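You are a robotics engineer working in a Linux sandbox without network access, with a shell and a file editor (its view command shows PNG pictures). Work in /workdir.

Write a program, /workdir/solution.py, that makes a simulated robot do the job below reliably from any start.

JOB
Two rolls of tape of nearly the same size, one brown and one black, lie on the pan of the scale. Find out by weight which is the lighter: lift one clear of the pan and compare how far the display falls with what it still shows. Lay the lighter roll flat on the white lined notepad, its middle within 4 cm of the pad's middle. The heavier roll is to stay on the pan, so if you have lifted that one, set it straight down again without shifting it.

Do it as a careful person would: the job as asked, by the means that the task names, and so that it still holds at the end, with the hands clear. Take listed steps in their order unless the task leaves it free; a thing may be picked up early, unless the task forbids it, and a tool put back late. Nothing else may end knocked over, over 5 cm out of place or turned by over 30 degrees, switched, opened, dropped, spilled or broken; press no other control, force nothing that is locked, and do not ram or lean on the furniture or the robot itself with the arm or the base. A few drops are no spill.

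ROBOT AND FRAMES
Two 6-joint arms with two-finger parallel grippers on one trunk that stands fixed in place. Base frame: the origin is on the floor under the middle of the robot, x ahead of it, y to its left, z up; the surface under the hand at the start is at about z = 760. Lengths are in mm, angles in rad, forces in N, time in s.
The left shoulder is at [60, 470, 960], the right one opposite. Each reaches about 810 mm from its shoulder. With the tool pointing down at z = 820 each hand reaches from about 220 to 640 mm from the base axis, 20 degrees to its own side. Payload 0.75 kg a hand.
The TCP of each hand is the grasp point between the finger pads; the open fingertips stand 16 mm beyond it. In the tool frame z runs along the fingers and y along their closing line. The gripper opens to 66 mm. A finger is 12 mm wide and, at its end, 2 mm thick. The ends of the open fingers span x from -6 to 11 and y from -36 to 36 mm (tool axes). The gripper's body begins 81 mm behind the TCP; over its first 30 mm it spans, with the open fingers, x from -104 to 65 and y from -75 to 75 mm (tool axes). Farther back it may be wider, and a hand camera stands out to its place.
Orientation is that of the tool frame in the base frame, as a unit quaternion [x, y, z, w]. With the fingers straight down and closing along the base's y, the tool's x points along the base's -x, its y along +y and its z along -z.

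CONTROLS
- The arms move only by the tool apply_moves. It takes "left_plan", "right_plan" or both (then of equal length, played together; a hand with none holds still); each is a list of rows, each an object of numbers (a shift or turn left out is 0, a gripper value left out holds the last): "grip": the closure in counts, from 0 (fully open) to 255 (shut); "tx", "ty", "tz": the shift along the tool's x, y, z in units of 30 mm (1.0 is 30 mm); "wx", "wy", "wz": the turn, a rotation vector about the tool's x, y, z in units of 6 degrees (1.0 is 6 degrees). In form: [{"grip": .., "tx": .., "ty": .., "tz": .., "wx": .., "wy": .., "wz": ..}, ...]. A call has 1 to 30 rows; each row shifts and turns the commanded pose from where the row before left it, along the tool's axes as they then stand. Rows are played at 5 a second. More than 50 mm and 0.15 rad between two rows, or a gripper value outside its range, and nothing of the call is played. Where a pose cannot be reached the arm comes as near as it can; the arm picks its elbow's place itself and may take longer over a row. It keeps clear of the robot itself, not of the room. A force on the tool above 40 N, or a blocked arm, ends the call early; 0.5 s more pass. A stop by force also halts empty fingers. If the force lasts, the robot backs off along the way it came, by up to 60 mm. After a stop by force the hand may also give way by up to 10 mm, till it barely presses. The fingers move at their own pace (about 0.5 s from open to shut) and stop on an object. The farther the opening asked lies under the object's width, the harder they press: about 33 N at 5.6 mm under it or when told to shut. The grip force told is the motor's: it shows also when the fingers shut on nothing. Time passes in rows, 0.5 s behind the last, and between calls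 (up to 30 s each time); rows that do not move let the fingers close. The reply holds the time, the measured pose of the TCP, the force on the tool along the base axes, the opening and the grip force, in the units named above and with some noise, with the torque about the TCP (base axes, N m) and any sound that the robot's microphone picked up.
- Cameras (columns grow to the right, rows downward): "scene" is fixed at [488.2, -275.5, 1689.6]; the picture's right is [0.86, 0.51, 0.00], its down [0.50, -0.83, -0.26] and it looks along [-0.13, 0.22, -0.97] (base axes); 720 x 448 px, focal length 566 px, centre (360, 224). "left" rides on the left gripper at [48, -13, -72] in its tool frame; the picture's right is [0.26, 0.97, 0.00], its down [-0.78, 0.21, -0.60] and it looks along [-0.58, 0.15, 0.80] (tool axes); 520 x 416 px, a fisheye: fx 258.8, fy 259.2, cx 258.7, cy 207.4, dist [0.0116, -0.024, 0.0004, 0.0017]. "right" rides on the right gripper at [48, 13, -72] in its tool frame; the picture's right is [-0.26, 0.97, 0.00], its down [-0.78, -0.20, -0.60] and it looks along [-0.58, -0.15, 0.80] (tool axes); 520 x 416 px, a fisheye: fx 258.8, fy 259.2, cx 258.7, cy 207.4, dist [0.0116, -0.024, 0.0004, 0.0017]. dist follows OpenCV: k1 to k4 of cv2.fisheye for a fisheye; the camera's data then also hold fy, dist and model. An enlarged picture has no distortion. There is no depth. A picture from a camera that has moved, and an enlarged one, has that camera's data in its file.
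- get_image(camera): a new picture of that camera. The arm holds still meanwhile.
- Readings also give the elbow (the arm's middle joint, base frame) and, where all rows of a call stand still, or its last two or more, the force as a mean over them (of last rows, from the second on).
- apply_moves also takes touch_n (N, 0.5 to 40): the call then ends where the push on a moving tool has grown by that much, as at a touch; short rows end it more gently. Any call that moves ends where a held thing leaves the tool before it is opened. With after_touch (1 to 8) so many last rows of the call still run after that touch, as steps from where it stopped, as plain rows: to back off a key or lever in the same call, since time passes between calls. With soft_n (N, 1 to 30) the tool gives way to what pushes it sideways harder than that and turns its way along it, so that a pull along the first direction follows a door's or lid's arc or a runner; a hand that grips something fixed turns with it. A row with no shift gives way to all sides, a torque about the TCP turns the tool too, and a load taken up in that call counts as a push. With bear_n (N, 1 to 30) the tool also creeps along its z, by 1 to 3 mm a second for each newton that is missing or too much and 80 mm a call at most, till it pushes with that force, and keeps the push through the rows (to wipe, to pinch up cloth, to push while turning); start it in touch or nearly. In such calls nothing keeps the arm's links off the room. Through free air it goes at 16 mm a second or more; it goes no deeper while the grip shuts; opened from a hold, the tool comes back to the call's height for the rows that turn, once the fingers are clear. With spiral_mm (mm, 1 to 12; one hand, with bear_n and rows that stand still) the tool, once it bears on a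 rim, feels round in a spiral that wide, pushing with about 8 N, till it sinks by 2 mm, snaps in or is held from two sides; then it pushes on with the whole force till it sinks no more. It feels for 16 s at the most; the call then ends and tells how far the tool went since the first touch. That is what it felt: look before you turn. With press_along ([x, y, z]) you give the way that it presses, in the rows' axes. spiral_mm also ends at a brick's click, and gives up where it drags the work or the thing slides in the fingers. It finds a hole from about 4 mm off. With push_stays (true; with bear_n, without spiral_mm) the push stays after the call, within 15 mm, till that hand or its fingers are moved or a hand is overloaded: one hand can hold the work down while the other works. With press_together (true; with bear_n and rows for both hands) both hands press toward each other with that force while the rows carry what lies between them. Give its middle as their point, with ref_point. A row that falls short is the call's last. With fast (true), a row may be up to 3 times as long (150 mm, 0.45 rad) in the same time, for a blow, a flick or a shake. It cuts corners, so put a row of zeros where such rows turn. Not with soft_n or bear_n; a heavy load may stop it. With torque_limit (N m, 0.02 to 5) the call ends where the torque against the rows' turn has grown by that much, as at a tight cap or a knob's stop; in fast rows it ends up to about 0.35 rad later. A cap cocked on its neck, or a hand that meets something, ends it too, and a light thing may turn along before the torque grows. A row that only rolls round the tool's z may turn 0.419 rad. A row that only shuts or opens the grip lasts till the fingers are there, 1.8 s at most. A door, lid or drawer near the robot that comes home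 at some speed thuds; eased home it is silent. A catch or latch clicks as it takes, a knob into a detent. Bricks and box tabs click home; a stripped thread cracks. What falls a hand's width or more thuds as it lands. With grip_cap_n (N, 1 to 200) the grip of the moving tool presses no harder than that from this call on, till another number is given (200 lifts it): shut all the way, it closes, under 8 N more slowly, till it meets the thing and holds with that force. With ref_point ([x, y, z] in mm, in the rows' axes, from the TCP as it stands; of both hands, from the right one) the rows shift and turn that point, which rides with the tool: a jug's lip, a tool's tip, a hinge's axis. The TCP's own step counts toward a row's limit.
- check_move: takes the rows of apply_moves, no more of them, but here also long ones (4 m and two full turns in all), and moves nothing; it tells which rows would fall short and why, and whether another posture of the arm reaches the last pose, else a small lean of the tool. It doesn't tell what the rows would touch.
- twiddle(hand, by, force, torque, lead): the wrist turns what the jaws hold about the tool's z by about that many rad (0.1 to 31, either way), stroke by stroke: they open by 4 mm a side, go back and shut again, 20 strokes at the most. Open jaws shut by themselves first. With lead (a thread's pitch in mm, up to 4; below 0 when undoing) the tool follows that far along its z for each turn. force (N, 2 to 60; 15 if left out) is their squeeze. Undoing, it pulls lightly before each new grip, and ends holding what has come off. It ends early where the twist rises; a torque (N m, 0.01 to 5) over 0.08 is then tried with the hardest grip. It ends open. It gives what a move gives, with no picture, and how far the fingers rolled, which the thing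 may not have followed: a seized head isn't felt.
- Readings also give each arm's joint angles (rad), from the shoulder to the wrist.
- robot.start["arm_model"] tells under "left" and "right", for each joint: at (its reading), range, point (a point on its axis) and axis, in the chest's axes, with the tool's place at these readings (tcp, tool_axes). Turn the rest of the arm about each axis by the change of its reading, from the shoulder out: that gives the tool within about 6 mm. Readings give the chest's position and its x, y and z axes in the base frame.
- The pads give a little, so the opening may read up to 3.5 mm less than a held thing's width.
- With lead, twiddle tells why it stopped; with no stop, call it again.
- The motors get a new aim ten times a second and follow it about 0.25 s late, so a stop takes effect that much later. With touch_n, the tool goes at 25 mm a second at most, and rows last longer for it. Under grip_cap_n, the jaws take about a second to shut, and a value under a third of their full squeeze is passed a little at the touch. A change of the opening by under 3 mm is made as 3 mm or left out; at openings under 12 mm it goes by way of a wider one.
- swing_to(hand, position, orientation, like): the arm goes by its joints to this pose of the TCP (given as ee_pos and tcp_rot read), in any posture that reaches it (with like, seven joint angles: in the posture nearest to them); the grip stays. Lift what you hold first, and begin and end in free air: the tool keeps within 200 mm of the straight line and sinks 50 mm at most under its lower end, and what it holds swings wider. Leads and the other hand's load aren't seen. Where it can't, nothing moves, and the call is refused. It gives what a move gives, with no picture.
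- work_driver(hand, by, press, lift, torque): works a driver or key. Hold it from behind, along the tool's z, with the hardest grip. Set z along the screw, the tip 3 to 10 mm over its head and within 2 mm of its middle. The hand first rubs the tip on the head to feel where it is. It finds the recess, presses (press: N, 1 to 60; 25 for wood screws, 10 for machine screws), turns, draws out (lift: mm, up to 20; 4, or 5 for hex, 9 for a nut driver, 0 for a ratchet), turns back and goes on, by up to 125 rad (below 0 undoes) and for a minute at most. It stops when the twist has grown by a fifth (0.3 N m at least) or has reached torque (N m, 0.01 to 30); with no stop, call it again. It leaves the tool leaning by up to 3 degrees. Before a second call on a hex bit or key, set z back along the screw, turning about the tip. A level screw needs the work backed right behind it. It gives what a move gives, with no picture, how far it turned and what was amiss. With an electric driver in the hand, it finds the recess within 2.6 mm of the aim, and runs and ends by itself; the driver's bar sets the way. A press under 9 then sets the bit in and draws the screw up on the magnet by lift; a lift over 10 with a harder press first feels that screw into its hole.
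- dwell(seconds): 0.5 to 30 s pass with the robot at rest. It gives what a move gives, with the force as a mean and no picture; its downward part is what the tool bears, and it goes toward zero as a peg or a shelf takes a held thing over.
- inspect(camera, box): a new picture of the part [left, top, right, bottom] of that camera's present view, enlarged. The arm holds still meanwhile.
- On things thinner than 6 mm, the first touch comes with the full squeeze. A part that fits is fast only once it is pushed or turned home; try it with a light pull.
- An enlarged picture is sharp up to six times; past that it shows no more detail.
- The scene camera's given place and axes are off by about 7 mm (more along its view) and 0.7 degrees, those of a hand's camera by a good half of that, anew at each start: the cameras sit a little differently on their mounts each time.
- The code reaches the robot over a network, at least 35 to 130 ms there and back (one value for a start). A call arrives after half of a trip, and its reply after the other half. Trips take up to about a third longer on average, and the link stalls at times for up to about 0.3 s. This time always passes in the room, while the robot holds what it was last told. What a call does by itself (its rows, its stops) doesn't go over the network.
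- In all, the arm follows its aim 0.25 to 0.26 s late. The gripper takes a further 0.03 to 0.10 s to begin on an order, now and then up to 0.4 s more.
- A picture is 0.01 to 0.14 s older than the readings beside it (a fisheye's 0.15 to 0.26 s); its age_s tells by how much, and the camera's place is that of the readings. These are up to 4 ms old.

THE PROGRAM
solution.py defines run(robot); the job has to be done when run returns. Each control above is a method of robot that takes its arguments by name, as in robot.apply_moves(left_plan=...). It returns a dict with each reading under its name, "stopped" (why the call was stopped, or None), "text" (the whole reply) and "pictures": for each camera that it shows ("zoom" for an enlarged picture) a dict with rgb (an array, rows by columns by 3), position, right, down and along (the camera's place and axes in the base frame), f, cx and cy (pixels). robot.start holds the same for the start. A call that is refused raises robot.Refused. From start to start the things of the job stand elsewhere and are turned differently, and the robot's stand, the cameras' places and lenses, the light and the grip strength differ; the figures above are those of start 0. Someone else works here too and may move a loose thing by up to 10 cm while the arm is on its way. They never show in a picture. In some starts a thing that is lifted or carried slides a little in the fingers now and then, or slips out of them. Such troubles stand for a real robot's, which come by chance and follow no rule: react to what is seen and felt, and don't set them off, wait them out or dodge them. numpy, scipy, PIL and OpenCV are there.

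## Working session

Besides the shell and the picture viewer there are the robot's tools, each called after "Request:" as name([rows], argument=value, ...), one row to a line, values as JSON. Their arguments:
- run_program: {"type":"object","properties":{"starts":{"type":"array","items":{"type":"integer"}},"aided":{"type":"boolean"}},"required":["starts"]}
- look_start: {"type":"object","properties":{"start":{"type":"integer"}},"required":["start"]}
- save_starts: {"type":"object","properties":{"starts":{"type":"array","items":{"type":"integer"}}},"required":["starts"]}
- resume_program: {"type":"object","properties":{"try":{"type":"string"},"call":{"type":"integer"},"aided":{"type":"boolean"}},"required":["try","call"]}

Start 0 reads:
clock: 0.0
left_ee_pos: [287.5, 38.8, 1063.9]
left_tcp_rot: [0.001, 1.0, 0.006, -0.003]
left_wrist_force: [-0.7, 0.4, -0.4]
left_ft_torque: [0.08, 0.0, -0.03]
left_gripper_width: 66.0
left_grasp_force: 0.1
left_joint angles: [1.086, 0.511, 0.0, 0.82, 0.0, 1.824, 1.084]
left_elbow: [153.0, 293.8, 1192.1]
right_ee_pos: [368.4, -297.2, 1066.1]
right_tcp_rot: [-0.001, 1.0, -0.003, -0.005]
right_wrist_force: [0.0, -1.0, 0.5]
right_ft_torque: [0.0, -0.02, 0.03]
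right_gripper_width: 66.0
right_grasp_force: 0.0
right_joint angles: [0.511, -0.012, 0.0, 1.567, 0.0, 1.599, 0.508]
right_elbow: [109.1, -443.0, 1261.0]
chest position: [0.1, 0.0, 959.9]
chest axes: [[1.0, -0.0002, 0.0], [0.0002, 1.0, 0.0], [0.0, 0.0, 1.0]]
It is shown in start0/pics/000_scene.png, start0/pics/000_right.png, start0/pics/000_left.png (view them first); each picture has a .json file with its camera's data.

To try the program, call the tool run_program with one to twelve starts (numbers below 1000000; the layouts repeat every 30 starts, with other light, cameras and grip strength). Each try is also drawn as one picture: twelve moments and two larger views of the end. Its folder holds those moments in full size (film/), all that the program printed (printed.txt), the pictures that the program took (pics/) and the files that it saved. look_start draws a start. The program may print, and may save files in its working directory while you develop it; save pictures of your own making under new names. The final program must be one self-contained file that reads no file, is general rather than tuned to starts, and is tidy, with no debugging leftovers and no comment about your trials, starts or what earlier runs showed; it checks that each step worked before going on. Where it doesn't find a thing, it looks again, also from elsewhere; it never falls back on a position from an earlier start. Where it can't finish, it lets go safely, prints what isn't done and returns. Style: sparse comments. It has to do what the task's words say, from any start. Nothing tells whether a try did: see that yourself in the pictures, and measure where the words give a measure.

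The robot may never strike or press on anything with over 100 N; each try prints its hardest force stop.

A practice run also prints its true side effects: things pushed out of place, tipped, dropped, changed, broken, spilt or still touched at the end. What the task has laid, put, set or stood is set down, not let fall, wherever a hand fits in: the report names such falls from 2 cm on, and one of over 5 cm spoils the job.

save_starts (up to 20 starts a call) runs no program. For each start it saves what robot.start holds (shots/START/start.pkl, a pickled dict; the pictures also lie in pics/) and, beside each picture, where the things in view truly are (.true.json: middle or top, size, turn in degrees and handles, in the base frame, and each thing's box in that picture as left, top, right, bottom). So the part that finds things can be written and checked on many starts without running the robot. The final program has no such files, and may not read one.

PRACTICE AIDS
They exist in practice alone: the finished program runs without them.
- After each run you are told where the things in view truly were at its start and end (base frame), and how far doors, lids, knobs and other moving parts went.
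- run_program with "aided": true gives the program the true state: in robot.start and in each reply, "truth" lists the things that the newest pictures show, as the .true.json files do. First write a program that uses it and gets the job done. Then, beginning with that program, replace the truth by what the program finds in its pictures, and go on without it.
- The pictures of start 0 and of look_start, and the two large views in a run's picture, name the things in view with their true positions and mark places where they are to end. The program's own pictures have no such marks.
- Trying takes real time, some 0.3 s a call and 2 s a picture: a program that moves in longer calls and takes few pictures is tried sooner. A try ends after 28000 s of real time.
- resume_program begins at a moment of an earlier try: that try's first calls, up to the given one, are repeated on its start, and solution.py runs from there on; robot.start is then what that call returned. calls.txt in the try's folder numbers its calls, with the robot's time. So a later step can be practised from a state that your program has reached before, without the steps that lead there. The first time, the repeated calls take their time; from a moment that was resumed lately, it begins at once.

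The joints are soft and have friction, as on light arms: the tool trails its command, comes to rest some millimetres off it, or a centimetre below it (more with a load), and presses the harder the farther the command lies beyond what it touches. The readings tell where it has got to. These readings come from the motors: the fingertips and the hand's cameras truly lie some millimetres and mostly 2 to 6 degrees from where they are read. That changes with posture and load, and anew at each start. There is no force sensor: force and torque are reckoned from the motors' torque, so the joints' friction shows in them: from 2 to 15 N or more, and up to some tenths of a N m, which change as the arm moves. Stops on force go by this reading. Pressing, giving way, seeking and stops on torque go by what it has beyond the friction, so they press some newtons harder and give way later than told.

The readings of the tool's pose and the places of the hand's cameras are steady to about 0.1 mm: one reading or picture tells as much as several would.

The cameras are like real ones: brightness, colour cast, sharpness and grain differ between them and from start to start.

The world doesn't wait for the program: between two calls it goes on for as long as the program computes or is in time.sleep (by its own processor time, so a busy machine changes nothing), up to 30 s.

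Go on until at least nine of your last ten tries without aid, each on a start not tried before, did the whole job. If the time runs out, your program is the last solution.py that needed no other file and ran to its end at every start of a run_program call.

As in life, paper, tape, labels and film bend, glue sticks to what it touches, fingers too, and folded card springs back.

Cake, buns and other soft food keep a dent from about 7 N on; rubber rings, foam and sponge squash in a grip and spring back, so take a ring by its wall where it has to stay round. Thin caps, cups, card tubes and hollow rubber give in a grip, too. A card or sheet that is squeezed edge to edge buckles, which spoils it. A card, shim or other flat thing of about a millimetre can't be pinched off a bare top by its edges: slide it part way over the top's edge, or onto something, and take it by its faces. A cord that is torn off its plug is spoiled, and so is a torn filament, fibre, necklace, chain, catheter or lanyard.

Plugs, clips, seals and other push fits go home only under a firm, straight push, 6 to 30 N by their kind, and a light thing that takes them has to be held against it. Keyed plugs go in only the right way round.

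```bash
cd /workdir; ls -laR . | head -50; cat start0/pics/*.json; nproc; free -g; python3 -c "import cv2, scipy, numpy; print(cv2.__version__, scipy.__version__, numpy.__version__)"; pip list 2>/dev/null
```

```text
.:
total 16
drwxr-xr-x  4 agent agent 4096 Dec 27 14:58 .
drwxr-xr-x 22 root  root  4096 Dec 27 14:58 ..
drwxr-xr-x  2 agent agent 4096 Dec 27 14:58 pics
drwxr-xr-x  3 agent agent 4096 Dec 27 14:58 start0

./pics:
total 8
drwxr-xr-x 2 agent agent 4096 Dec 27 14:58 .
drwxr-xr-x 4 agent agent 4096 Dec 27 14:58 ..

./start0:
total 12
drwxr-xr-x 3 agent agent 4096 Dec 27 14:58 .
drwxr-xr-x 4 agent agent 4096 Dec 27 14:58 ..
drwxr-xr-x 2 agent agent 4096 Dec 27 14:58 pics

./start0/pics:
total 1144
drwxr-xr-x 2 agent agent   4096 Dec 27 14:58 .
drwxr-xr-x 3 agent agent   4096 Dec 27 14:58 ..
-rw-r--r-- 1 agent agent    270 Jan  1  1970 000_left.json
-rw-r--r-- 1 agent agent 279722 Jan  1  1970 000_left.png
-rw-r--r-- 1 agent agent    274 Jan  1  1970 000_right.json
-rw-r--r-- 1 agent agent 310629 Jan  1  1970 000_right.png
-rw-r--r-- 1 agent agent    195 Jan  1  1970 000_scene.json
-rw-r--r-- 1 agent agent 554760 Jan  1  1970 000_scene.png
{"position": [240.7, 25.3, 1136.7], "right": [-0.2551, 0.9668, 0.0151], "down": [0.7797, 0.1964, 0.5945], "along": [0.5719, 0.1634, -0.8039], "f": 258.8, "cx": 258.7, "cy": 207.4, "fy": 259.2, "dist": [0.0116, -0.024, 0.0004, 0.0017], "model": "fisheye", "age_s": 0.215}{"position": [320.4, -284.2, 1138.8], "right": [0.2532, 0.9674, -0.0066], "down": [0.7819, -0.2007, 0.5901], "along": [0.5695, -0.1546, -0.8073], "f": 258.8, "cx": 258.7, "cy": 207.4, "fy": 259.2, "dist": [0.0116, -0.024, 0.0004, 0.0017], "model": "fisheye", "age_s": 0.191}{"position": [488.2, -275.5, 1689.6], "right": [0.8576, 0.5143, 0.0], "down": [0.4972, -0.829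, -0.2561], "along": [-0.1317, 0.2196, -0.9667], "f": 566.5, "cx": 360.0, "cy": 224.0, "age_s": 0.043}2
               total        used        free      shared  buff/cache   available
Mem:               3           0           3           0           0           3
Swap:              0           0           0
4.12.0 1.16.1 2.3.5
```

View /workdir/start0/pics/000_scene.png

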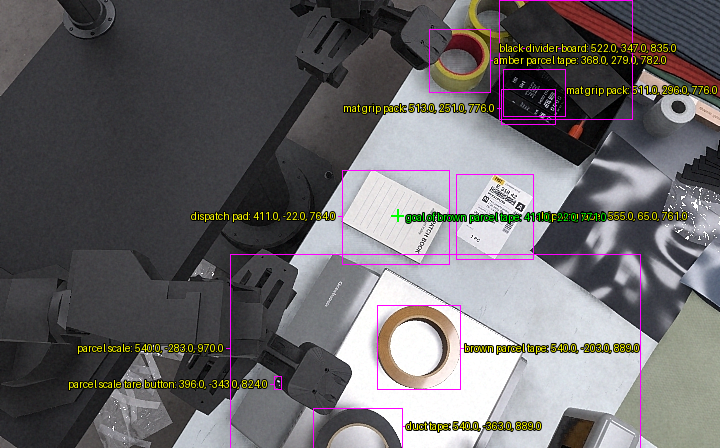

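View /workdir/start0/pics/000_right.png

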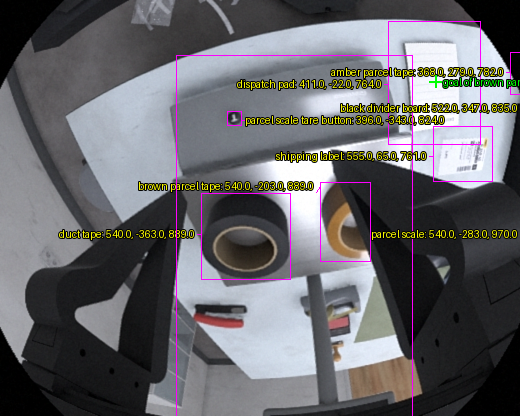

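View /workdir/start0/pics/000_left.png

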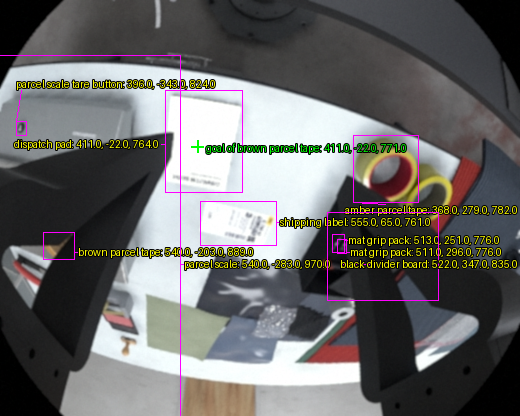

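Request:
save_starts(starts=[0,1,2,3,4,5,6,7,8,9,10,11,12,13,14,15,16,17,18,19])

```text
shots/0: start.pkl, pics/000_scene.true.json, pics/000_right.true.json, pics/000_left.true.json
shots/1: start.pkl, pics/000_scene.true.json, pics/000_right.true.json, pics/000_left.true.json
shots/2: start.pkl, pics/000_scene.true.json, pics/000_right.true.json, pics/000_left.true.json
shots/3: start.pkl, pics/000_scene.true.json, pics/000_right.true.json, pics/000_left.true.json
shots/4: start.pkl, pics/000_scene.true.json, pics/000_right.true.json, pics/000_left.true.json
shots/5: start.pkl, pics/000_scene.true.json, pics/000_right.true.json, pics/000_left.true.json
shots/6: start.pkl, pics/000_scene.true.json, pics/000_right.true.json, pics/000_left.true.json
shots/7: start.pkl, pics/000_scene.true.json, pics/000_right.true.json, pics/000_left.true.json
shots/8: start.pkl, pics/000_scene.true.json, pics/000_right.true.json, pics/000_left.true.json
shots/9: start.pkl, pics/000_scene.true.json, pics/000_right.true.json, pics/000_left.true.json
shots/10: start.pkl, pics/000_scene.true.json, pics/000_right.true.json, pics/000_left.true.json
shots/11: start.pkl, pics/000_scene.true.json, pics/000_right.true.json, pics/000_left.true.json
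shots/12: start.pkl, pics/000_scene.true.json, pics/000_right.true.json, pics/000_left.true.json
shots/13: start.pkl, pics/000_scene.true.json, pics/000_right.true.json, pics/000_left.true.json
shots/14: start.pkl, pics/000_scene.true.json, pics/000_right.true.json, pics/000_left.true.json
shots/15: start.pkl, pics/000_scene.true.json, pics/000_right.true.json, pics/000_left.true.json
shots/16: start.pkl, pics/000_scene.true.json, pics/000_right.true.json, pics/000_left.true.json
shots/17: start.pkl, pics/000_scene.true.json, pics/000_right.true.json, pics/000_left.true.json
shots/18: start.pkl, pics/000_scene.true.json, pics/000_right.true.json, pics/000_left.true.json
shots/19: start.pkl, pics/000_scene.true.json, pics/000_right.true.json, pics/000_left.true.json
```

Request:
look_start(start=1)

```text
clock: 0.0
left_ee_pos: [290.0, 18.4, 1063.2]
left_tcp_rot: [0.0, 1.0, 0.007, -0.003]
left_wrist_force: [-0.4, 2.5, -1.0]
left_ft_torque: [-0.06, -0.04, -0.01]
left_gripper_width: 66.0
left_grasp_force: 0.0
left_joint angles: [1.1, 0.634, 0.0, 0.611, 0.0, 1.913, 1.1]
left_elbow: [162.0, 268.9, 1167.1]
right_ee_pos: [303.2, -337.2, 1150.9]
right_tcp_rot: [-0.001, 1.0, -0.002, -0.003]
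right_wrist_force: [0.5, 0.5, -1.0]
right_ft_torque: [0.01, 0.04, 0.0]
right_gripper_width: 66.0
right_grasp_force: 0.1
right_joint angles: [0.499, -0.225, 0.0, 1.51, 0.0, 1.866, 0.497]
right_elbow: [51.9, -474.0, 1266.0]
chest position: [-0.0, -0.1, 960.1]
chest axes: [[1.0, 0.0, 0.0], [0.0, 1.0, 0.0], [0.0, 0.0, 1.0]]
pictures: runs/002_start1/pics/000_scene.png, runs/002_start1/pics/000_right.png, runs/002_start1/pics/000_left.png
```

```bash
cd /workdir; ls shots/0 shots/0/pics; cat shots/0/pics/000_scene.true.json; echo; cat shots/0/pics/000_right.true.json; python3 -c "
import pickle
d=pickle.load(open('shots/0/start.pkl','rb'))
for k,v in d.items():
    if k!='pictures': print(k,v)
for k,v in d['pictures'].items(): print(k,{a:(b if a!='rgb' else b.shape) for a,b in v.items()})
"
```

```text
shots/0:
pics
start.pkl

shots/0/pics:
000_left.json
000_left.png
000_left.true.json
000_right.json
000_right.png
000_right.true.json
000_scene.json
000_scene.png
000_scene.true.json
{"time_s": 0.0, "things": [{"name": "brown parcel tape", "centre": [540.0, -203.0, 889.0], "size": [110.0, 107.0, 48.0], "yaw": -90.0, "tilt": 0, "foot_top_z": [865.0, 913.0], "box": [377, 305, 460, 389]}, {"name": "dispatch pad", "centre": [411.0, -22.0, 764.0], "size": [105.0, 148.0, 8.0], "yaw": -89.0, "tilt": 0, "foot_top_z": [760.0, 768.0], "box": [342, 170, 449, 264]}, {"name": "parcel scale tare button", "centre": [396.0, -343.0, 824.0], "handles": [[396.0, -343.0, 826.0]], "moves": "slides", "axis": [0.51, 0.0, -0.86], "now": -0.0, "shut_open": [0.0, 2.0], "box": [274, 376, 281, 389]}, {"name": "duct tape", "centre": [540.0, -363.0, 889.0], "size": [115.0, 115.0, 48.0], "yaw": -90.0, "tilt": 0, "foot_top_z": [865.0, 913.0], "box": [313, 408, 402, 448]}, {"name": "parcel scale", "centre":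 [540.0, -283.0, 970.0], "size": [320.0, 360.0, 420.0], "yaw": -90.0, "tilt": 0, "foot_top_z": [760.0, 1180.0], "box": [230, 254, 640, 448]}, {"name": "amber parcel tape", "centre": [368.0, 279.0, 782.0], "size": [100.0, 98.0, 45.0], "yaw": -90.0, "tilt": 0, "foot_top_z": [760.0, 805.0], "box": [429, 29, 490, 92]}, {"name": "shipping label", "centre": [555.0, 65.0, 761.0], "corners": [[596.0, 128.0, 761.0], [520.0, 132.0, 761.0], [514.0, 2.0, 761.0], [590.0, -2.0, 761.0]], "top_z": 761.0, "own_corners": [[514.0, 2.0, 761.0], [590.0, -2.0, 761.0], [596.0, 128.0, 761.0], [520.0, 132.0, 761.0]], "lies_open": 1.0, "box": [456, 174, 533, 259]}, {"name": "mat grip pack", "centre": [513.0, 251.0, 776.0], "size": [42.0, 100.0, 8.0], "yaw": -93.0, "tilt": 0, "foot_top_z": [772.0, 780.0], "box": [501, 89, 555, 124]}, {"name": "mat grip pack", "centre": [511.0, 296.0, 776.0], "size": [42.0, 100.0, 8.0], "yaw": -93.0, "tilt": 0, "foot_top_z": [772.0, 780.0], "box": [503, 69, 565, 116]}, {"name": "black divider board", "centre": [522.0, 347.0, 835.0], "size": [92.0, 226.0, 3.0], "yaw": -112.0, "tilt": 0, "foot_top_z": [834.0, 837.0], "box": [499, 0, 632, 119]}]}
{"time_s": 0.0, "things": [{"name": "brown parcel tape", "centre": [540.0, -203.0, 889.0], "size": [110.0, 107.0, 48.0], "yaw": -90.0, "tilt": 0, "foot_top_z": [865.0, 913.0], "box": [320, 182, 370, 261]}, {"name": "dispatch pad", "centre": [411.0, -22.0, 764.0], "size": [105.0, 148.0, 8.0], "yaw": -89.0, "tilt": 0, "foot_top_z": [760.0, 768.0], "box": [388, 21, 480, 144]}, {"name": "parcel scale tare button", "centre": [396.0, -343.0, 824.0], "handles": [[396.0, -343.0, 826.0]], "moves": "slides", "axis": [0.51, 0.0, -0.86], "now": -0.0, "shut_open": [0.0, 2.0], "box": [227, 111, 241, 125]}, {"name": "duct tape", "centre": [540.0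, -363.0, 889.0], "size": [115.0, 115.0, 48.0], "yaw": -90.0, "tilt": 0, "foot_top_z": [865.0, 913.0], "box": [201, 193, 290, 279]}, {"name": "parcel scale", "centre": [540.0, -283.0, 970.0], "size": [320.0, 360.0, 420.0], "yaw": -90.0, "tilt": 0, "foot_top_z": [760.0, 1180.0], "box": [176, 55, 412, 418]}, {"name": "amber parcel tape", "centre": [368.0, 279.0, 782.0], "size": [100.0, 98.0, 45.0], "yaw": -90.0, "tilt": 0, "foot_top_z": [760.0, 805.0], "box": [510, 52, 531, 94]}, {"name": "shipping label", "centre": [555.0, 65.0, 761.0], "corners": [[596.0, 128.0, 761.0], [520.0, 132.0, 761.0], [514.0, 2.0, 761.0], [590.0, -2.0, 761.0]], "top_z": 761.0, "own_corners": [[514.0, 2.0, 761.0], [590.0, -2.0, 761.0], [596.0, 128.0, 761.0], [520.0, 132.0, 761.0]], "lies_open": 1.0, "box": [433, 126, 492, 181]}, {"name": "mat grip pack", "centre": [513.0, 251.0, 776.0], "size": [42.0, 100.0, 8.0], "yaw": -93.0, "tilt": 0, "foot_top_z": [772.0, 780.0]}, {"name": "mat grip pack", "centre": [511.0, 296.0, 776.0], "size": [42.0, 100.0, 8.0], "yaw": -93.0, "tilt": 0, "foot_top_z": [772.0, 780.0]}, {"name": "black divider board", "centre": [522.0, 347.0, 835.0], "size": [92.0, 226.0, 3.0], "yaw": -112.0, "tilt": 0, "foot_top_z": [834.0, 837.0], "box": [530, 155, 546, 192]}]}stopped None
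text clock: 0.0
left_ee_pos: [287.5, 38.8, 1063.9]
left_tcp_rot: [0.001, 1.0, 0.006, -0.003]
left_wrist_force: [-0.7, 0.4, -0.4]
left_ft_torque: [0.08, 0.0, -0.03]
left_gripper_width: 66.0
left_grasp_force: 0.1
left_joint angles: [1.086, 0.511, 0.0, 0.82, 0.0, 1.824, 1.084]
left_elbow: [153.0, 293.8, 1192.1]
right_ee_pos: [368.4, -297.2, 1066.1]
right_tcp_rot: [-0.001, 1.0, -0.003, -0.005]
right_wrist_force: [0.0, -1.0, 0.5]
right_ft_torque: [0.0, -0.02, 0.03]
right_gripper_width: 66.0
right_grasp_force: 0.0
right_joint angles: [0.511, -0.012, 0.0, 1.567, 0.0, 1.599, 0.508]
right_elbow: [109.1, -443.0, 1261.0]
chest position: [0.1, 0.0, 959.9]
chest axes: [[1.0, -0.0002, 0.0], [0.0002, 1.0, 0.0], [0.0, 0.0, 1.0]]
clock 0.0
left_ee_pos [287.5, 38.8, 1063.9]
left_tcp_rot [0.001, 1.0, 0.006, -0.003]
left_wrist_force [-0.7, 0.4, -0.4]
left_ft_torque [0.08, 0.0, -0.03]
left_gripper_width 66.0
left_grasp_force 0.1
left_joint angles [1.086, 0.511, 0.0, 0.82, 0.0, 1.824, 1.084]
left_elbow [153.0, 293.8, 1192.1]
right_ee_pos [368.4, -297.2, 1066.1]
right_tcp_rot [-0.001, 1.0, -0.003, -0.005]
right_wrist_force [0.0, -1.0, 0.5]
right_ft_torque [0.0, -0.02, 0.03]
right_gripper_width 66.0
right_grasp_force 0.0
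right_joint angles [0.511, -0.012, 0.0, 1.567, 0.0, 1.599, 0.508]
right_elbow [109.1, -443.0, 1261.0]
chest position [0.1, 0.0, 959.9]
chest axes [[1.0, -0.0002, 0.0], [0.0002, 1.0, 0.0], [0.0, 0.0, 1.0]]
arm_model {'left': {'at': [1.08525, 0.51173, 0.0, 0.81978, 0.00017, 1.82404, 1.08315], 'range': [[-3.05433, 3.05433], [-1.81514, 1.22173], [0.0, 0.0], [0.03491, 3.10669], [-3.05433, 3.05433], [-1.8326, 2.19911], [-3.05433, 3.05433]], 'point': [[60.0, 470.0, -48.1], [60.0, 470.0, 0.0], [60.0, 470.0, 0.0], [152.8, 294.1, 232.4], [243.4, 122.3, 279.8], [288.8, 36.4, 303.5], [288.1, 37.7, 198.8]], 'axis': [[0.0, 0.0, -1.0], [0.8845, 0.4666, 0.0], [0.0, 0.0, 0.0], [0.8845, 0.4666, 0.0], [-0.4533, 0.8593, -0.2369], [0.8845, 0.4666, -0.0001], [0.0066, -0.0124, 0.9999]], 'slides': [False, False, False, False, False, False, False], 'tcp': [287.5, 38.8, 103.8], 'tool_axes': [[-1.0, 0.0014, 0.0059], [0.0014, 0.9999, 0.0123], [-0.0058, 0.0124, -0.9999]]}, 'right': {'at': [0.51068, -0.01257, 0.0, 1.56643, -0.00035, 1.5989, 0.50772], 'range': [[-3.05433, 3.05433], [-1.81514, 1.22173], [0.0, 0.0], [0.03491, 3.10669], [-3.05433, 3.05433], [-1.8326, 2.19911], [-3.05433, 3.05433]], 'point': [[60.0, -470.0, -48.0], [60.0, -470.0, 0.0], [60.0, -470.0, 0.0], [108.7, -442.7, 300.7], [283.1, -345.0, 304.1], [370.4, -296.1, 305.7], [369.3, -296.7, 201.0]], 'axis': [[0.0, 0.0, 1.0], [-0.4888, 0.8724, 0.0], [0.0, 0.0, 0.0], [-0.4888, 0.8724, 0.0], [0.8723, 0.4887, 0.0168], [-0.4888, 0.8724, -0.0003], [-0.0097, -0.0058, -0.9999]], 'slides': [False, False, False, False, False, False, False], 'tcp': [368.5, -297.3, 106.0], 'tool_axes': [[-1.0, -0.0022, 0.009], [-0.0022, 1.0, -0.0058], [-0.0089, -0.0058, -0.9999]]}}
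scene {'position': array([ 488.2, -275.5, 1689.6]), 'right': array([0.8576, 0.5143, 0.    ]), 'down': array([ 0.4972, -0.829 , -0.2561]), 'along': array([-0.1317,  0.2196, -0.9667]), 'f': 566.5, 'cx': 360.0, 'cy': 224.0, 'age_s': 0.043, 'rgb': (448, 720, 3)}
right {'position': array([ 320.4, -284.2, 1138.8]), 'right': array([ 0.2532,  0.9674, -0.0066]), 'down': array([ 0.7819, -0.2007,  0.5901]), 'along': array([ 0.5695, -0.1546, -0.8073]), 'f': 258.8, 'cx': 258.7, 'cy': 207.4, 'fy': 259.2, 'dist': array([ 0.0116, -0.024 ,  0.0004,  0.0017]), 'model': 'fisheye', 'age_s': 0.191, 'rgb': (416, 520, 3)}
left {'position': array([ 240.7,   25.3, 1136.7]), 'right': array([-0.2551,  0.9668,  0.0151]), 'down': array([0.7797, 0.1964, 0.5945]), 'along': array([ 0.5719,  0.1634, -0.8039]), 'f': 258.8, 'cx': 258.7, 'cy': 207.4, 'fy': 259.2, 'dist': array([ 0.0116, -0.024 ,  0.0004,  0.0017]), 'model': 'fisheye', 'age_s': 0.215, 'rgb': (416, 520, 3)}
```

Request:
save_starts(starts=[20,21,22,23,24,25,26,27,28,29,30,31,32,33,34,35,36,37,38,39])

```text
shots/20: start.pkl, pics/000_scene.true.json, pics/000_right.true.json, pics/000_left.true.json
shots/21: start.pkl, pics/000_scene.true.json, pics/000_right.true.json, pics/000_left.true.json
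shots/22: start.pkl, pics/000_scene.true.json, pics/000_right.true.json, pics/000_left.true.json
shots/23: start.pkl, pics/000_scene.true.json, pics/000_right.true.json, pics/000_left.true.json
shots/24: start.pkl, pics/000_scene.true.json, pics/000_right.true.json, pics/000_left.true.json
shots/25: start.pkl, pics/000_scene.true.json, pics/000_right.true.json, pics/000_left.true.json
shots/26: start.pkl, pics/000_scene.true.json, pics/000_right.true.json, pics/000_left.true.json
shots/27: start.pkl, pics/000_scene.true.json, pics/000_right.true.json, pics/000_left.true.json
shots/28: start.pkl, pics/000_scene.true.json, pics/000_right.true.json, pics/000_left.true.json
shots/29: start.pkl, pics/000_scene.true.json, pics/000_right.true.json, pics/000_left.true.json
shots/30: start.pkl, pics/000_scene.true.json, pics/000_right.true.json, pics/000_left.true.json
shots/31: start.pkl, pics/000_scene.true.json, pics/000_right.true.json, pics/000_left.true.json
shots/32: start.pkl, pics/000_scene.true.json, pics/000_right.true.json, pics/000_left.true.json
shots/33: start.pkl, pics/000_scene.true.json, pics/000_right.true.json, pics/000_left.true.json
shots/34: start.pkl, pics/000_scene.true.json, pics/000_right.true.json, pics/000_left.true.json
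shots/35: start.pkl, pics/000_scene.true.json, pics/000_right.true.json, pics/000_left.true.json
shots/36: start.pkl, pics/000_scene.true.json, pics/000_right.true.json, pics/000_left.true.json
shots/37: start.pkl, pics/000_scene.true.json, pics/000_right.true.json, pics/000_left.true.json
shots/38: start.pkl, pics/000_scene.true.json, pics/000_right.true.json, pics/000_left.true.json
shots/39: start.pkl, pics/000_scene.true.json, pics/000_right.true.json, pics/000_left.true.json
```

```bash
cd /workdir; mkdir -p dev; cat > dev/sum.py <<'E'
import pickle,json,numpy as np,cv2
for s in range(40):
    d=pickle.load(open(f'shots/{s}/start.pkl','rb'))
    T={}
    for c in ['scene','right','left']:
        for t in json.load(open(f'shots/{s}/pics/000_{c}.true.json'))['things']: T[t['name']]=t
    o=f'{s:2d} '
    for n in ['brown parcel tape','duct tape','dispatch pad','parcel scale']:
        t=T.get(n)
        o+=f"| {n[:5]} {[int(a) for a in t['centre']]} {[int(a) for a in t['size']]} {t['yaw']:.0f} " if t else '| none '
    print(o, d['pictures']['scene']['position'], d['right_ee_pos'],d['left_ee_pos'])
for cam in ['scene','right']:
  for k in range(4):
    ims=[pickle.load(open(f'shots/{s}/start.pkl','rb'))['pictures'][cam]['rgb'] for s in range(k*9,k*9+9)]
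    for i,im in enumerate(ims):
        ims[i]=cv2.putText(im.copy(),str(k*9+i),(5,25),0,0.9,(255,0,0),2)
    M=np.vstack([np.hstack(ims[i*3:i*3+3]) for i in range(3)])
    cv2.imwrite(f'dev/m_{cam}{k}.png',M[...,::-1])
E
python3 dev/sum.py
```

```text
 0 | brown [540, -203, 889] [110, 107, 48] -90 | duct  [540, -363, 889] [115, 115, 48] -90 | dispa [411, -22, 764] [105, 148, 8] -89 | parce [540, -283, 970] [320, 360, 420] -90  [ 488.2 -275.5 1689.6] [368.4, -297.2, 1066.1] [287.5, 38.8, 1063.9]
 1 | brown [540, -326, 889] [110, 107, 48] -90 | duct  [540, -486, 889] [115, 115, 48] -90 | dispa [414, -32, 764] [105, 148, 8] -167 | parce [540, -406, 970] [320, 360, 420] -90  [ 543.8 -123.8 1727.5] [303.2, -337.2, 1150.9] [290.0, 18.4, 1063.2]
 2 | brown [490, -321, 889] [110, 107, 48] -90 | duct  [490, -481, 889] [115, 115, 48] -90 | dispa [440, -38, 764] [105, 148, 8] 79 | parce [490, -401, 970] [320, 360, 420] -90  [ 653.2  158.6 1838.2] [371.8, -328.4, 1105.0] [396.5, 470.1, 1100.5]
 3 | brown [440, -100, 889] [110, 107, 48] -90 | duct  [440, -260, 889] [115, 115, 48] -90 | dispa [310, 110, 764] [105, 148, 8] -90 | parce [440, -180, 970] [320, 360, 420] -90  [ 519.5 -160.3 1662.7] [316.3, -159.9, 1065.6] [259.2, 131.1, 1122.1]
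 4 | brown [490, -222, 889] [110, 107, 48] -90 | duct  [490, -382, 889] [115, 115, 48] -90 | dispa [371, -18, 764] [105, 148, 8] 144 | parce [490, -302, 970] [320, 360, 420] -90  [  58.4  -36.9 1667. ] [314.3, -276.5, 1156.5] [288.7, 27.1, 1063.6]
 5 | brown [490, -215, 889] [110, 107, 48] -90 | duct  [490, -375, 889] [115, 115, 48] -90 | dispa [340, -15, 764] [105, 148, 8] 140 | parce [490, -295, 970] [320, 360, 420] -90  [ 532.3  -80.1 1701.5] [291.3, -202.2, 1139.0] [287.9, 35.5, 1063.5]
 6 | brown [540, -186, 889] [110, 107, 48] -90 | duct  [540, -346, 889] [115, 115, 48] -90 | dispa [352, -9, 764] [105, 148, 8] 177 | parce [540, -266, 970] [320, 360, 420] -90  [ 533.6  -73.5 1717.4] [284.7, -211.8, 1153.4] [278.5, 82.2, 1064.8]
 7 | brown [590, -167, 889] [110, 107, 48] -90 | duct  [590, -327, 889] [115, 115, 48] -90 | dispa [429, 20, 764] [105, 148, 8] 19 | parce [590, -247, 970] [320, 360, 420] -90  [ 470.7   23.1 1726.9] [353.2, -224.0, 1065.3] [277.2, 87.3, 1064.5]
 8 | brown [440, -220, 889] [110, 107, 48] -90 | duct  [440, -380, 889] [115, 115, 48] -90 | dispa [319, -26, 764] [105, 148, 8] -42 | parce [440, -300, 970] [320, 360, 420] -90  [  47.4 -147.2 1685. ] [311.7, -328.8, 1120.5] [286.2, 49.0, 1064.2]
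 9 | brown [490, -218, 889] [110, 107, 48] -90 | duct  [490, -378, 889] [115, 115, 48] -90 | dispa [347, -34, 764] [105, 148, 8] 106 | parce [490, -298, 970] [320, 360, 420] -90  [ 469.5  -90.8 1710. ] [277.6, -220.1, 1158.5] [286.0, 50.7, 1063.9]
10 | brown [490, -296, 889] [110, 107, 48] -90 | duct  [490, -456, 889] [115, 115, 48] -90 | dispa [414, -55, 764] [105, 148, 8] 20 | parce [490, -376, 970] [320, 360, 420] -90  [ 633.8 -172.5 1668.3] [312.5, -278.7, 1170.8] [289.7, 18.5, 1063.2]
11 | brown [490, -147, 889] [110, 107, 48] -90 | duct  [490, -307, 889] [115, 115, 48] -90 | dispa [346, 54, 764] [105, 148, 8] -114 | parce [490, -227, 970] [320, 360, 420] -90  [ 543.4  -23.6 1693.9] [359.1, -214.1, 1065.4] [280.9, 74.8, 1086.7]
12 | brown [490, -323, 889] [110, 107, 48] -90 | duct  [490, -483, 889] [115, 115, 48] -90 | dispa [333, -112, 764] [105, 148, 8] -156 | parce [490, -403, 970] [320, 360, 420] -90  [ 192.2  118.4 1896.9] [280.2, -357.0, 1090.3] [396.4, 470.2, 1087.1]
13 | brown [440, -69, 889] [110, 107, 48] -90 | duct  [440, -229, 889] [115, 115, 48] -90 | dispa [310, 141, 764] [105, 148, 8] -90 | parce [440, -149, 970] [320, 360, 420] -90  [ 262.1  132.7 1724.1] [284.0, -62.0, 1098.7] [357.4, 216.5, 1065.4]
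14 | brown [490, -156, 889] [110, 107, 48] -90 | duct  [490, -316, 889] [115, 115, 48] -90 | dispa [335, 52, 764] [105, 148, 8] 129 | parce [490, -236, 970] [320, 360, 420] -90  [ 577.3  -59.2 1688.9] [314.4, -164.1, 1118.2] [279.5, 79.1, 1064.9]
15 | brown [440, -160, 889] [110, 107, 48] -90 | duct  [440, -320, 889] [115, 115, 48] -90 | dispa [310, 50, 764] [105, 148, 8] -90 | parce [440, -240, 970] [320, 360, 420] -90  [ 513.7 -139.2 1679.6] [311.2, -169.0, 1115.3] [286.8, 45.8, 1063.3]
16 | brown [440, -137, 889] [110, 107, 48] -90 | duct  [440, -297, 889] [115, 115, 48] -90 | dispa [310, 73, 764] [105, 148, 8] -90 | parce [440, -217, 970] [320, 360, 420] -90  [ 315.7  -99.  1717.2] [359.7, -213.0, 1065.2] [273.1, 99.3, 1104.6]
17 | brown [540, -123, 889] [110, 107, 48] -90 | none | dispa [410, 87, 764] [105, 148, 8] -90 | none  [ 696.2 -365.7 1855.5] [317.3, -727.6, 1051.9] [267.1, 114.1, 1065.2]
18 | brown [440, -109, 889] [110, 107, 48] -90 | duct  [440, -269, 889] [115, 115, 48] -90 | dispa [310, 101, 764] [105, 148, 8] -90 | parce [440, -189, 970] [320, 360, 420] -90  [  96.4 -307.  1902.2] [324.3, -720.4, 1052.8] [275.0, 92.5, 1064.4]
19 | brown [490, -137, 889] [110, 107, 48] -90 | duct  [490, -297, 889] [115, 115, 48] -90 | dispa [374, 48, 764] [105, 148, 8] -137 | parce [490, -217, 970] [320, 360, 420] -90  [ 611.3  -93.2 1663.5] [293.4, -198.5, 1131.3] [278.3, 82.2, 1064.9]
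20 | brown [490, -377, 889] [110, 107, 48] -90 | duct  [490, -537, 889] [115, 115, 48] -90 | dispa [326, -98, 764] [105, 148, 8] -113 | parce [490, -457, 970] [320, 360, 420] -90  [ 298.9 -177.2 1913.4] [308.2, -423.9, 1113.9] [396.9, 470.3, 1109.7]
21 | brown [490, -112, 889] [110, 107, 48] -90 | duct  [490, -272, 889] [115, 115, 48] -90 | dispa [323, 54, 764] [105, 148, 8] -76 | parce [490, -192, 970] [320, 360, 420] -90  [ 413.1 -105.1 1718. ] [321.0, -148.9, 1064.3] [277.5, 86.4, 1099.3]
22 | brown [490, -64, 889] [110, 107, 48] -90 | duct  [490, -224, 889] [115, 115, 48] -90 | dispa [360, 146, 764] [105, 148, 8] -90 | parce [490, -144, 970] [320, 360, 420] -90  [  71.7   83.6 1692.3] [271.0, -103.9, 1064.9] [393.8, 263.4, 1065.2]
23 | brown [540, -76, 889] [110, 107, 48] -90 | none | dispa [410, 134, 764] [105, 148, 8] -90 | parce [540, -156, 970] [320, 360, 420] -90  [ 665.9 -424.2 1864.2] [342.1, -701.1, 1051.4] [269.0, 109.2, 1065.2]
24 | brown [440, -158, 889] [110, 107, 48] -90 | duct  [440, -318, 889] [115, 115, 48] -90 | dispa [256, 60, 764] [105, 148, 8] -170 | parce [440, -238, 970] [320, 360, 420] -90  [  60.7  109.9 1706.9] [307.1, -176.3, 1090.0] [277.4, 86.5, 1064.1]
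25 | brown [490, -292, 889] [110, 107, 48] -90 | duct  [490, -452, 889] [115, 115, 48] -90 | dispa [367, 56, 764] [105, 148, 8] 108 | parce [490, -372, 970] [320, 360, 420] -90  [ 543.3 -283.2 1707.2] [366.3, -321.3, 1112.3] [288.7, 27.0, 1063.4]
26 | brown [490, -298, 889] [110, 107, 48] -90 | duct  [490, -458, 889] [115, 115, 48] -90 | dispa [414, -87, 764] [105, 148, 8] -78 | parce [490, -378, 970] [320, 360, 420] -90  [  96.5  -48.3 1832.3] [318.5, -362.7, 1128.8] [396.6, 469.7, 1123.9]
27 | brown [490, -53, 889] [110, 107, 48] -90 | none | dispa [360, 157, 764] [105, 148, 8] -90 | parce [490, -133, 970] [320, 360, 420] -90  [ 597.6 -221.7 1891.9] [354.8, -683.6, 1052.6] [260.8, 127.2, 1091.5]
28 | brown [440, -127, 889] [110, 107, 48] -90 | duct  [440, -287, 889] [115, 115, 48] -90 | dispa [314, 55, 764] [105, 148, 8] 91 | parce [440, -207, 970] [320, 360, 420] -90  [ 430.5 -152.9 2051.3] [262.4, -123.8, 1107.8] [270.4, 105.1, 1064.5]
29 | brown [440, -338, 889] [110, 107, 48] -90 | duct  [440, -498, 889] [115, 115, 48] -90 | dispa [327, -24, 764] [105, 148, 8] 13 | parce [440, -418, 970] [320, 360, 420] -90  [  68.4  122.8 1866.9] [415.2, -409.4, 1102.4] [396.3, 469.5, 1097.2]
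30 | brown [540, -203, 889] [110, 107, 48] -90 | duct  [540, -363, 889] [115, 115, 48] -90 | dispa [411, -22, 764] [105, 148, 8] -89 | parce [540, -283, 970] [320, 360, 420] -90  [ 538.9 -213.4 1696.1] [283.1, -213.3, 1131.4] [283.0, 64.6, 1094.9]
31 | brown [540, -326, 889] [110, 107, 48] -90 | duct  [540, -486, 889] [115, 115, 48] -90 | dispa [414, -32, 764] [105, 148, 8] -167 | parce [540, -406, 970] [320, 360, 420] -90  [  31.    30.4 1835.5] [334.4, -336.4, 1110.3] [396.9, 470.2, 1106.0]
32 | brown [490, -321, 889] [110, 107, 48] -90 | duct  [490, -481, 889] [115, 115, 48] -90 | dispa [440, -38, 764] [105, 148, 8] 79 | parce [490, -401, 970] [320, 360, 420] -90  [ 463.6 -152.4 1720.5] [336.8, -362.7, 1112.1] [288.0, 37.5, 1063.8]
33 | brown [440, -100, 889] [110, 107, 48] -90 | duct  [440, -260, 889] [115, 115, 48] -90 | dispa [310, 110, 764] [105, 148, 8] -90 | parce [440, -180, 970] [320, 360, 420] -90  [ 124.2  -43.  1704.5] [313.3, -166.2, 1065.9] [324.9, 142.3, 1065.0]
34 | brown [490, -222, 889] [110, 107, 48] -90 | duct  [490, -382, 889] [115, 115, 48] -90 | dispa [371, -18, 764] [105, 148, 8] 144 | parce [490, -302, 970] [320, 360, 420] -90  [  91.3  -78.8 1682.2] [347.6, -232.5, 1064.9] [288.3, 32.2, 1063.7]
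35 | brown [490, -215, 889] [110, 107, 48] -90 | duct  [490, -375, 889] [115, 115, 48] -90 | dispa [340, -15, 764] [105, 148, 8] 140 | parce [490, -295, 970] [320, 360, 420] -90  [ 504.1 -138.3 1707.8] [315.5, -275.7, 1136.2] [283.9, 60.2, 1094.1]
36 | brown [540, -186, 889] [110, 107, 48] -90 | duct  [540, -346, 889] [115, 115, 48] -90 | dispa [352, -9, 764] [105, 148, 8] 177 | parce [540, -266, 970] [320, 360, 420] -90  [ 629.6 -110.9 1683.7] [289.3, -205.4, 1111.5] [287.9, 38.9, 1063.9]
37 | brown [590, -167, 889] [110, 107, 48] -90 | duct  [590, -327, 889] [115, 115, 48] -90 | dispa [429, 20, 764] [105, 148, 8] 19 | parce [590, -247, 970] [320, 360, 420] -90  [ 560.7 -272.1 1687.1] [302.5, -183.7, 1119.8] [280.1, 78.3, 1064.1]
38 | brown [440, -220, 889] [110, 107, 48] -90 | duct  [440, -380, 889] [115, 115, 48] -90 | dispa [319, -26, 764] [105, 148, 8] -42 | parce [440, -300, 970] [320, 360, 420] -90  [ -66.1   18.5 2005.6] [308.5, -282.9, 1177.0] [290.3, 13.9, 1063.7]
39 | brown [490, -218, 889] [110, 107, 48] -90 | duct  [490, -378, 889] [115, 115, 48] -90 | dispa [347, -34, 764] [105, 148, 8] 106 | parce [490, -298, 970] [320, 360, 420] -90  [ 614.6 -236.4 1663.1] [371.3, -346.2, 1066.2] [289.6, 18.0, 1063.5]
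```

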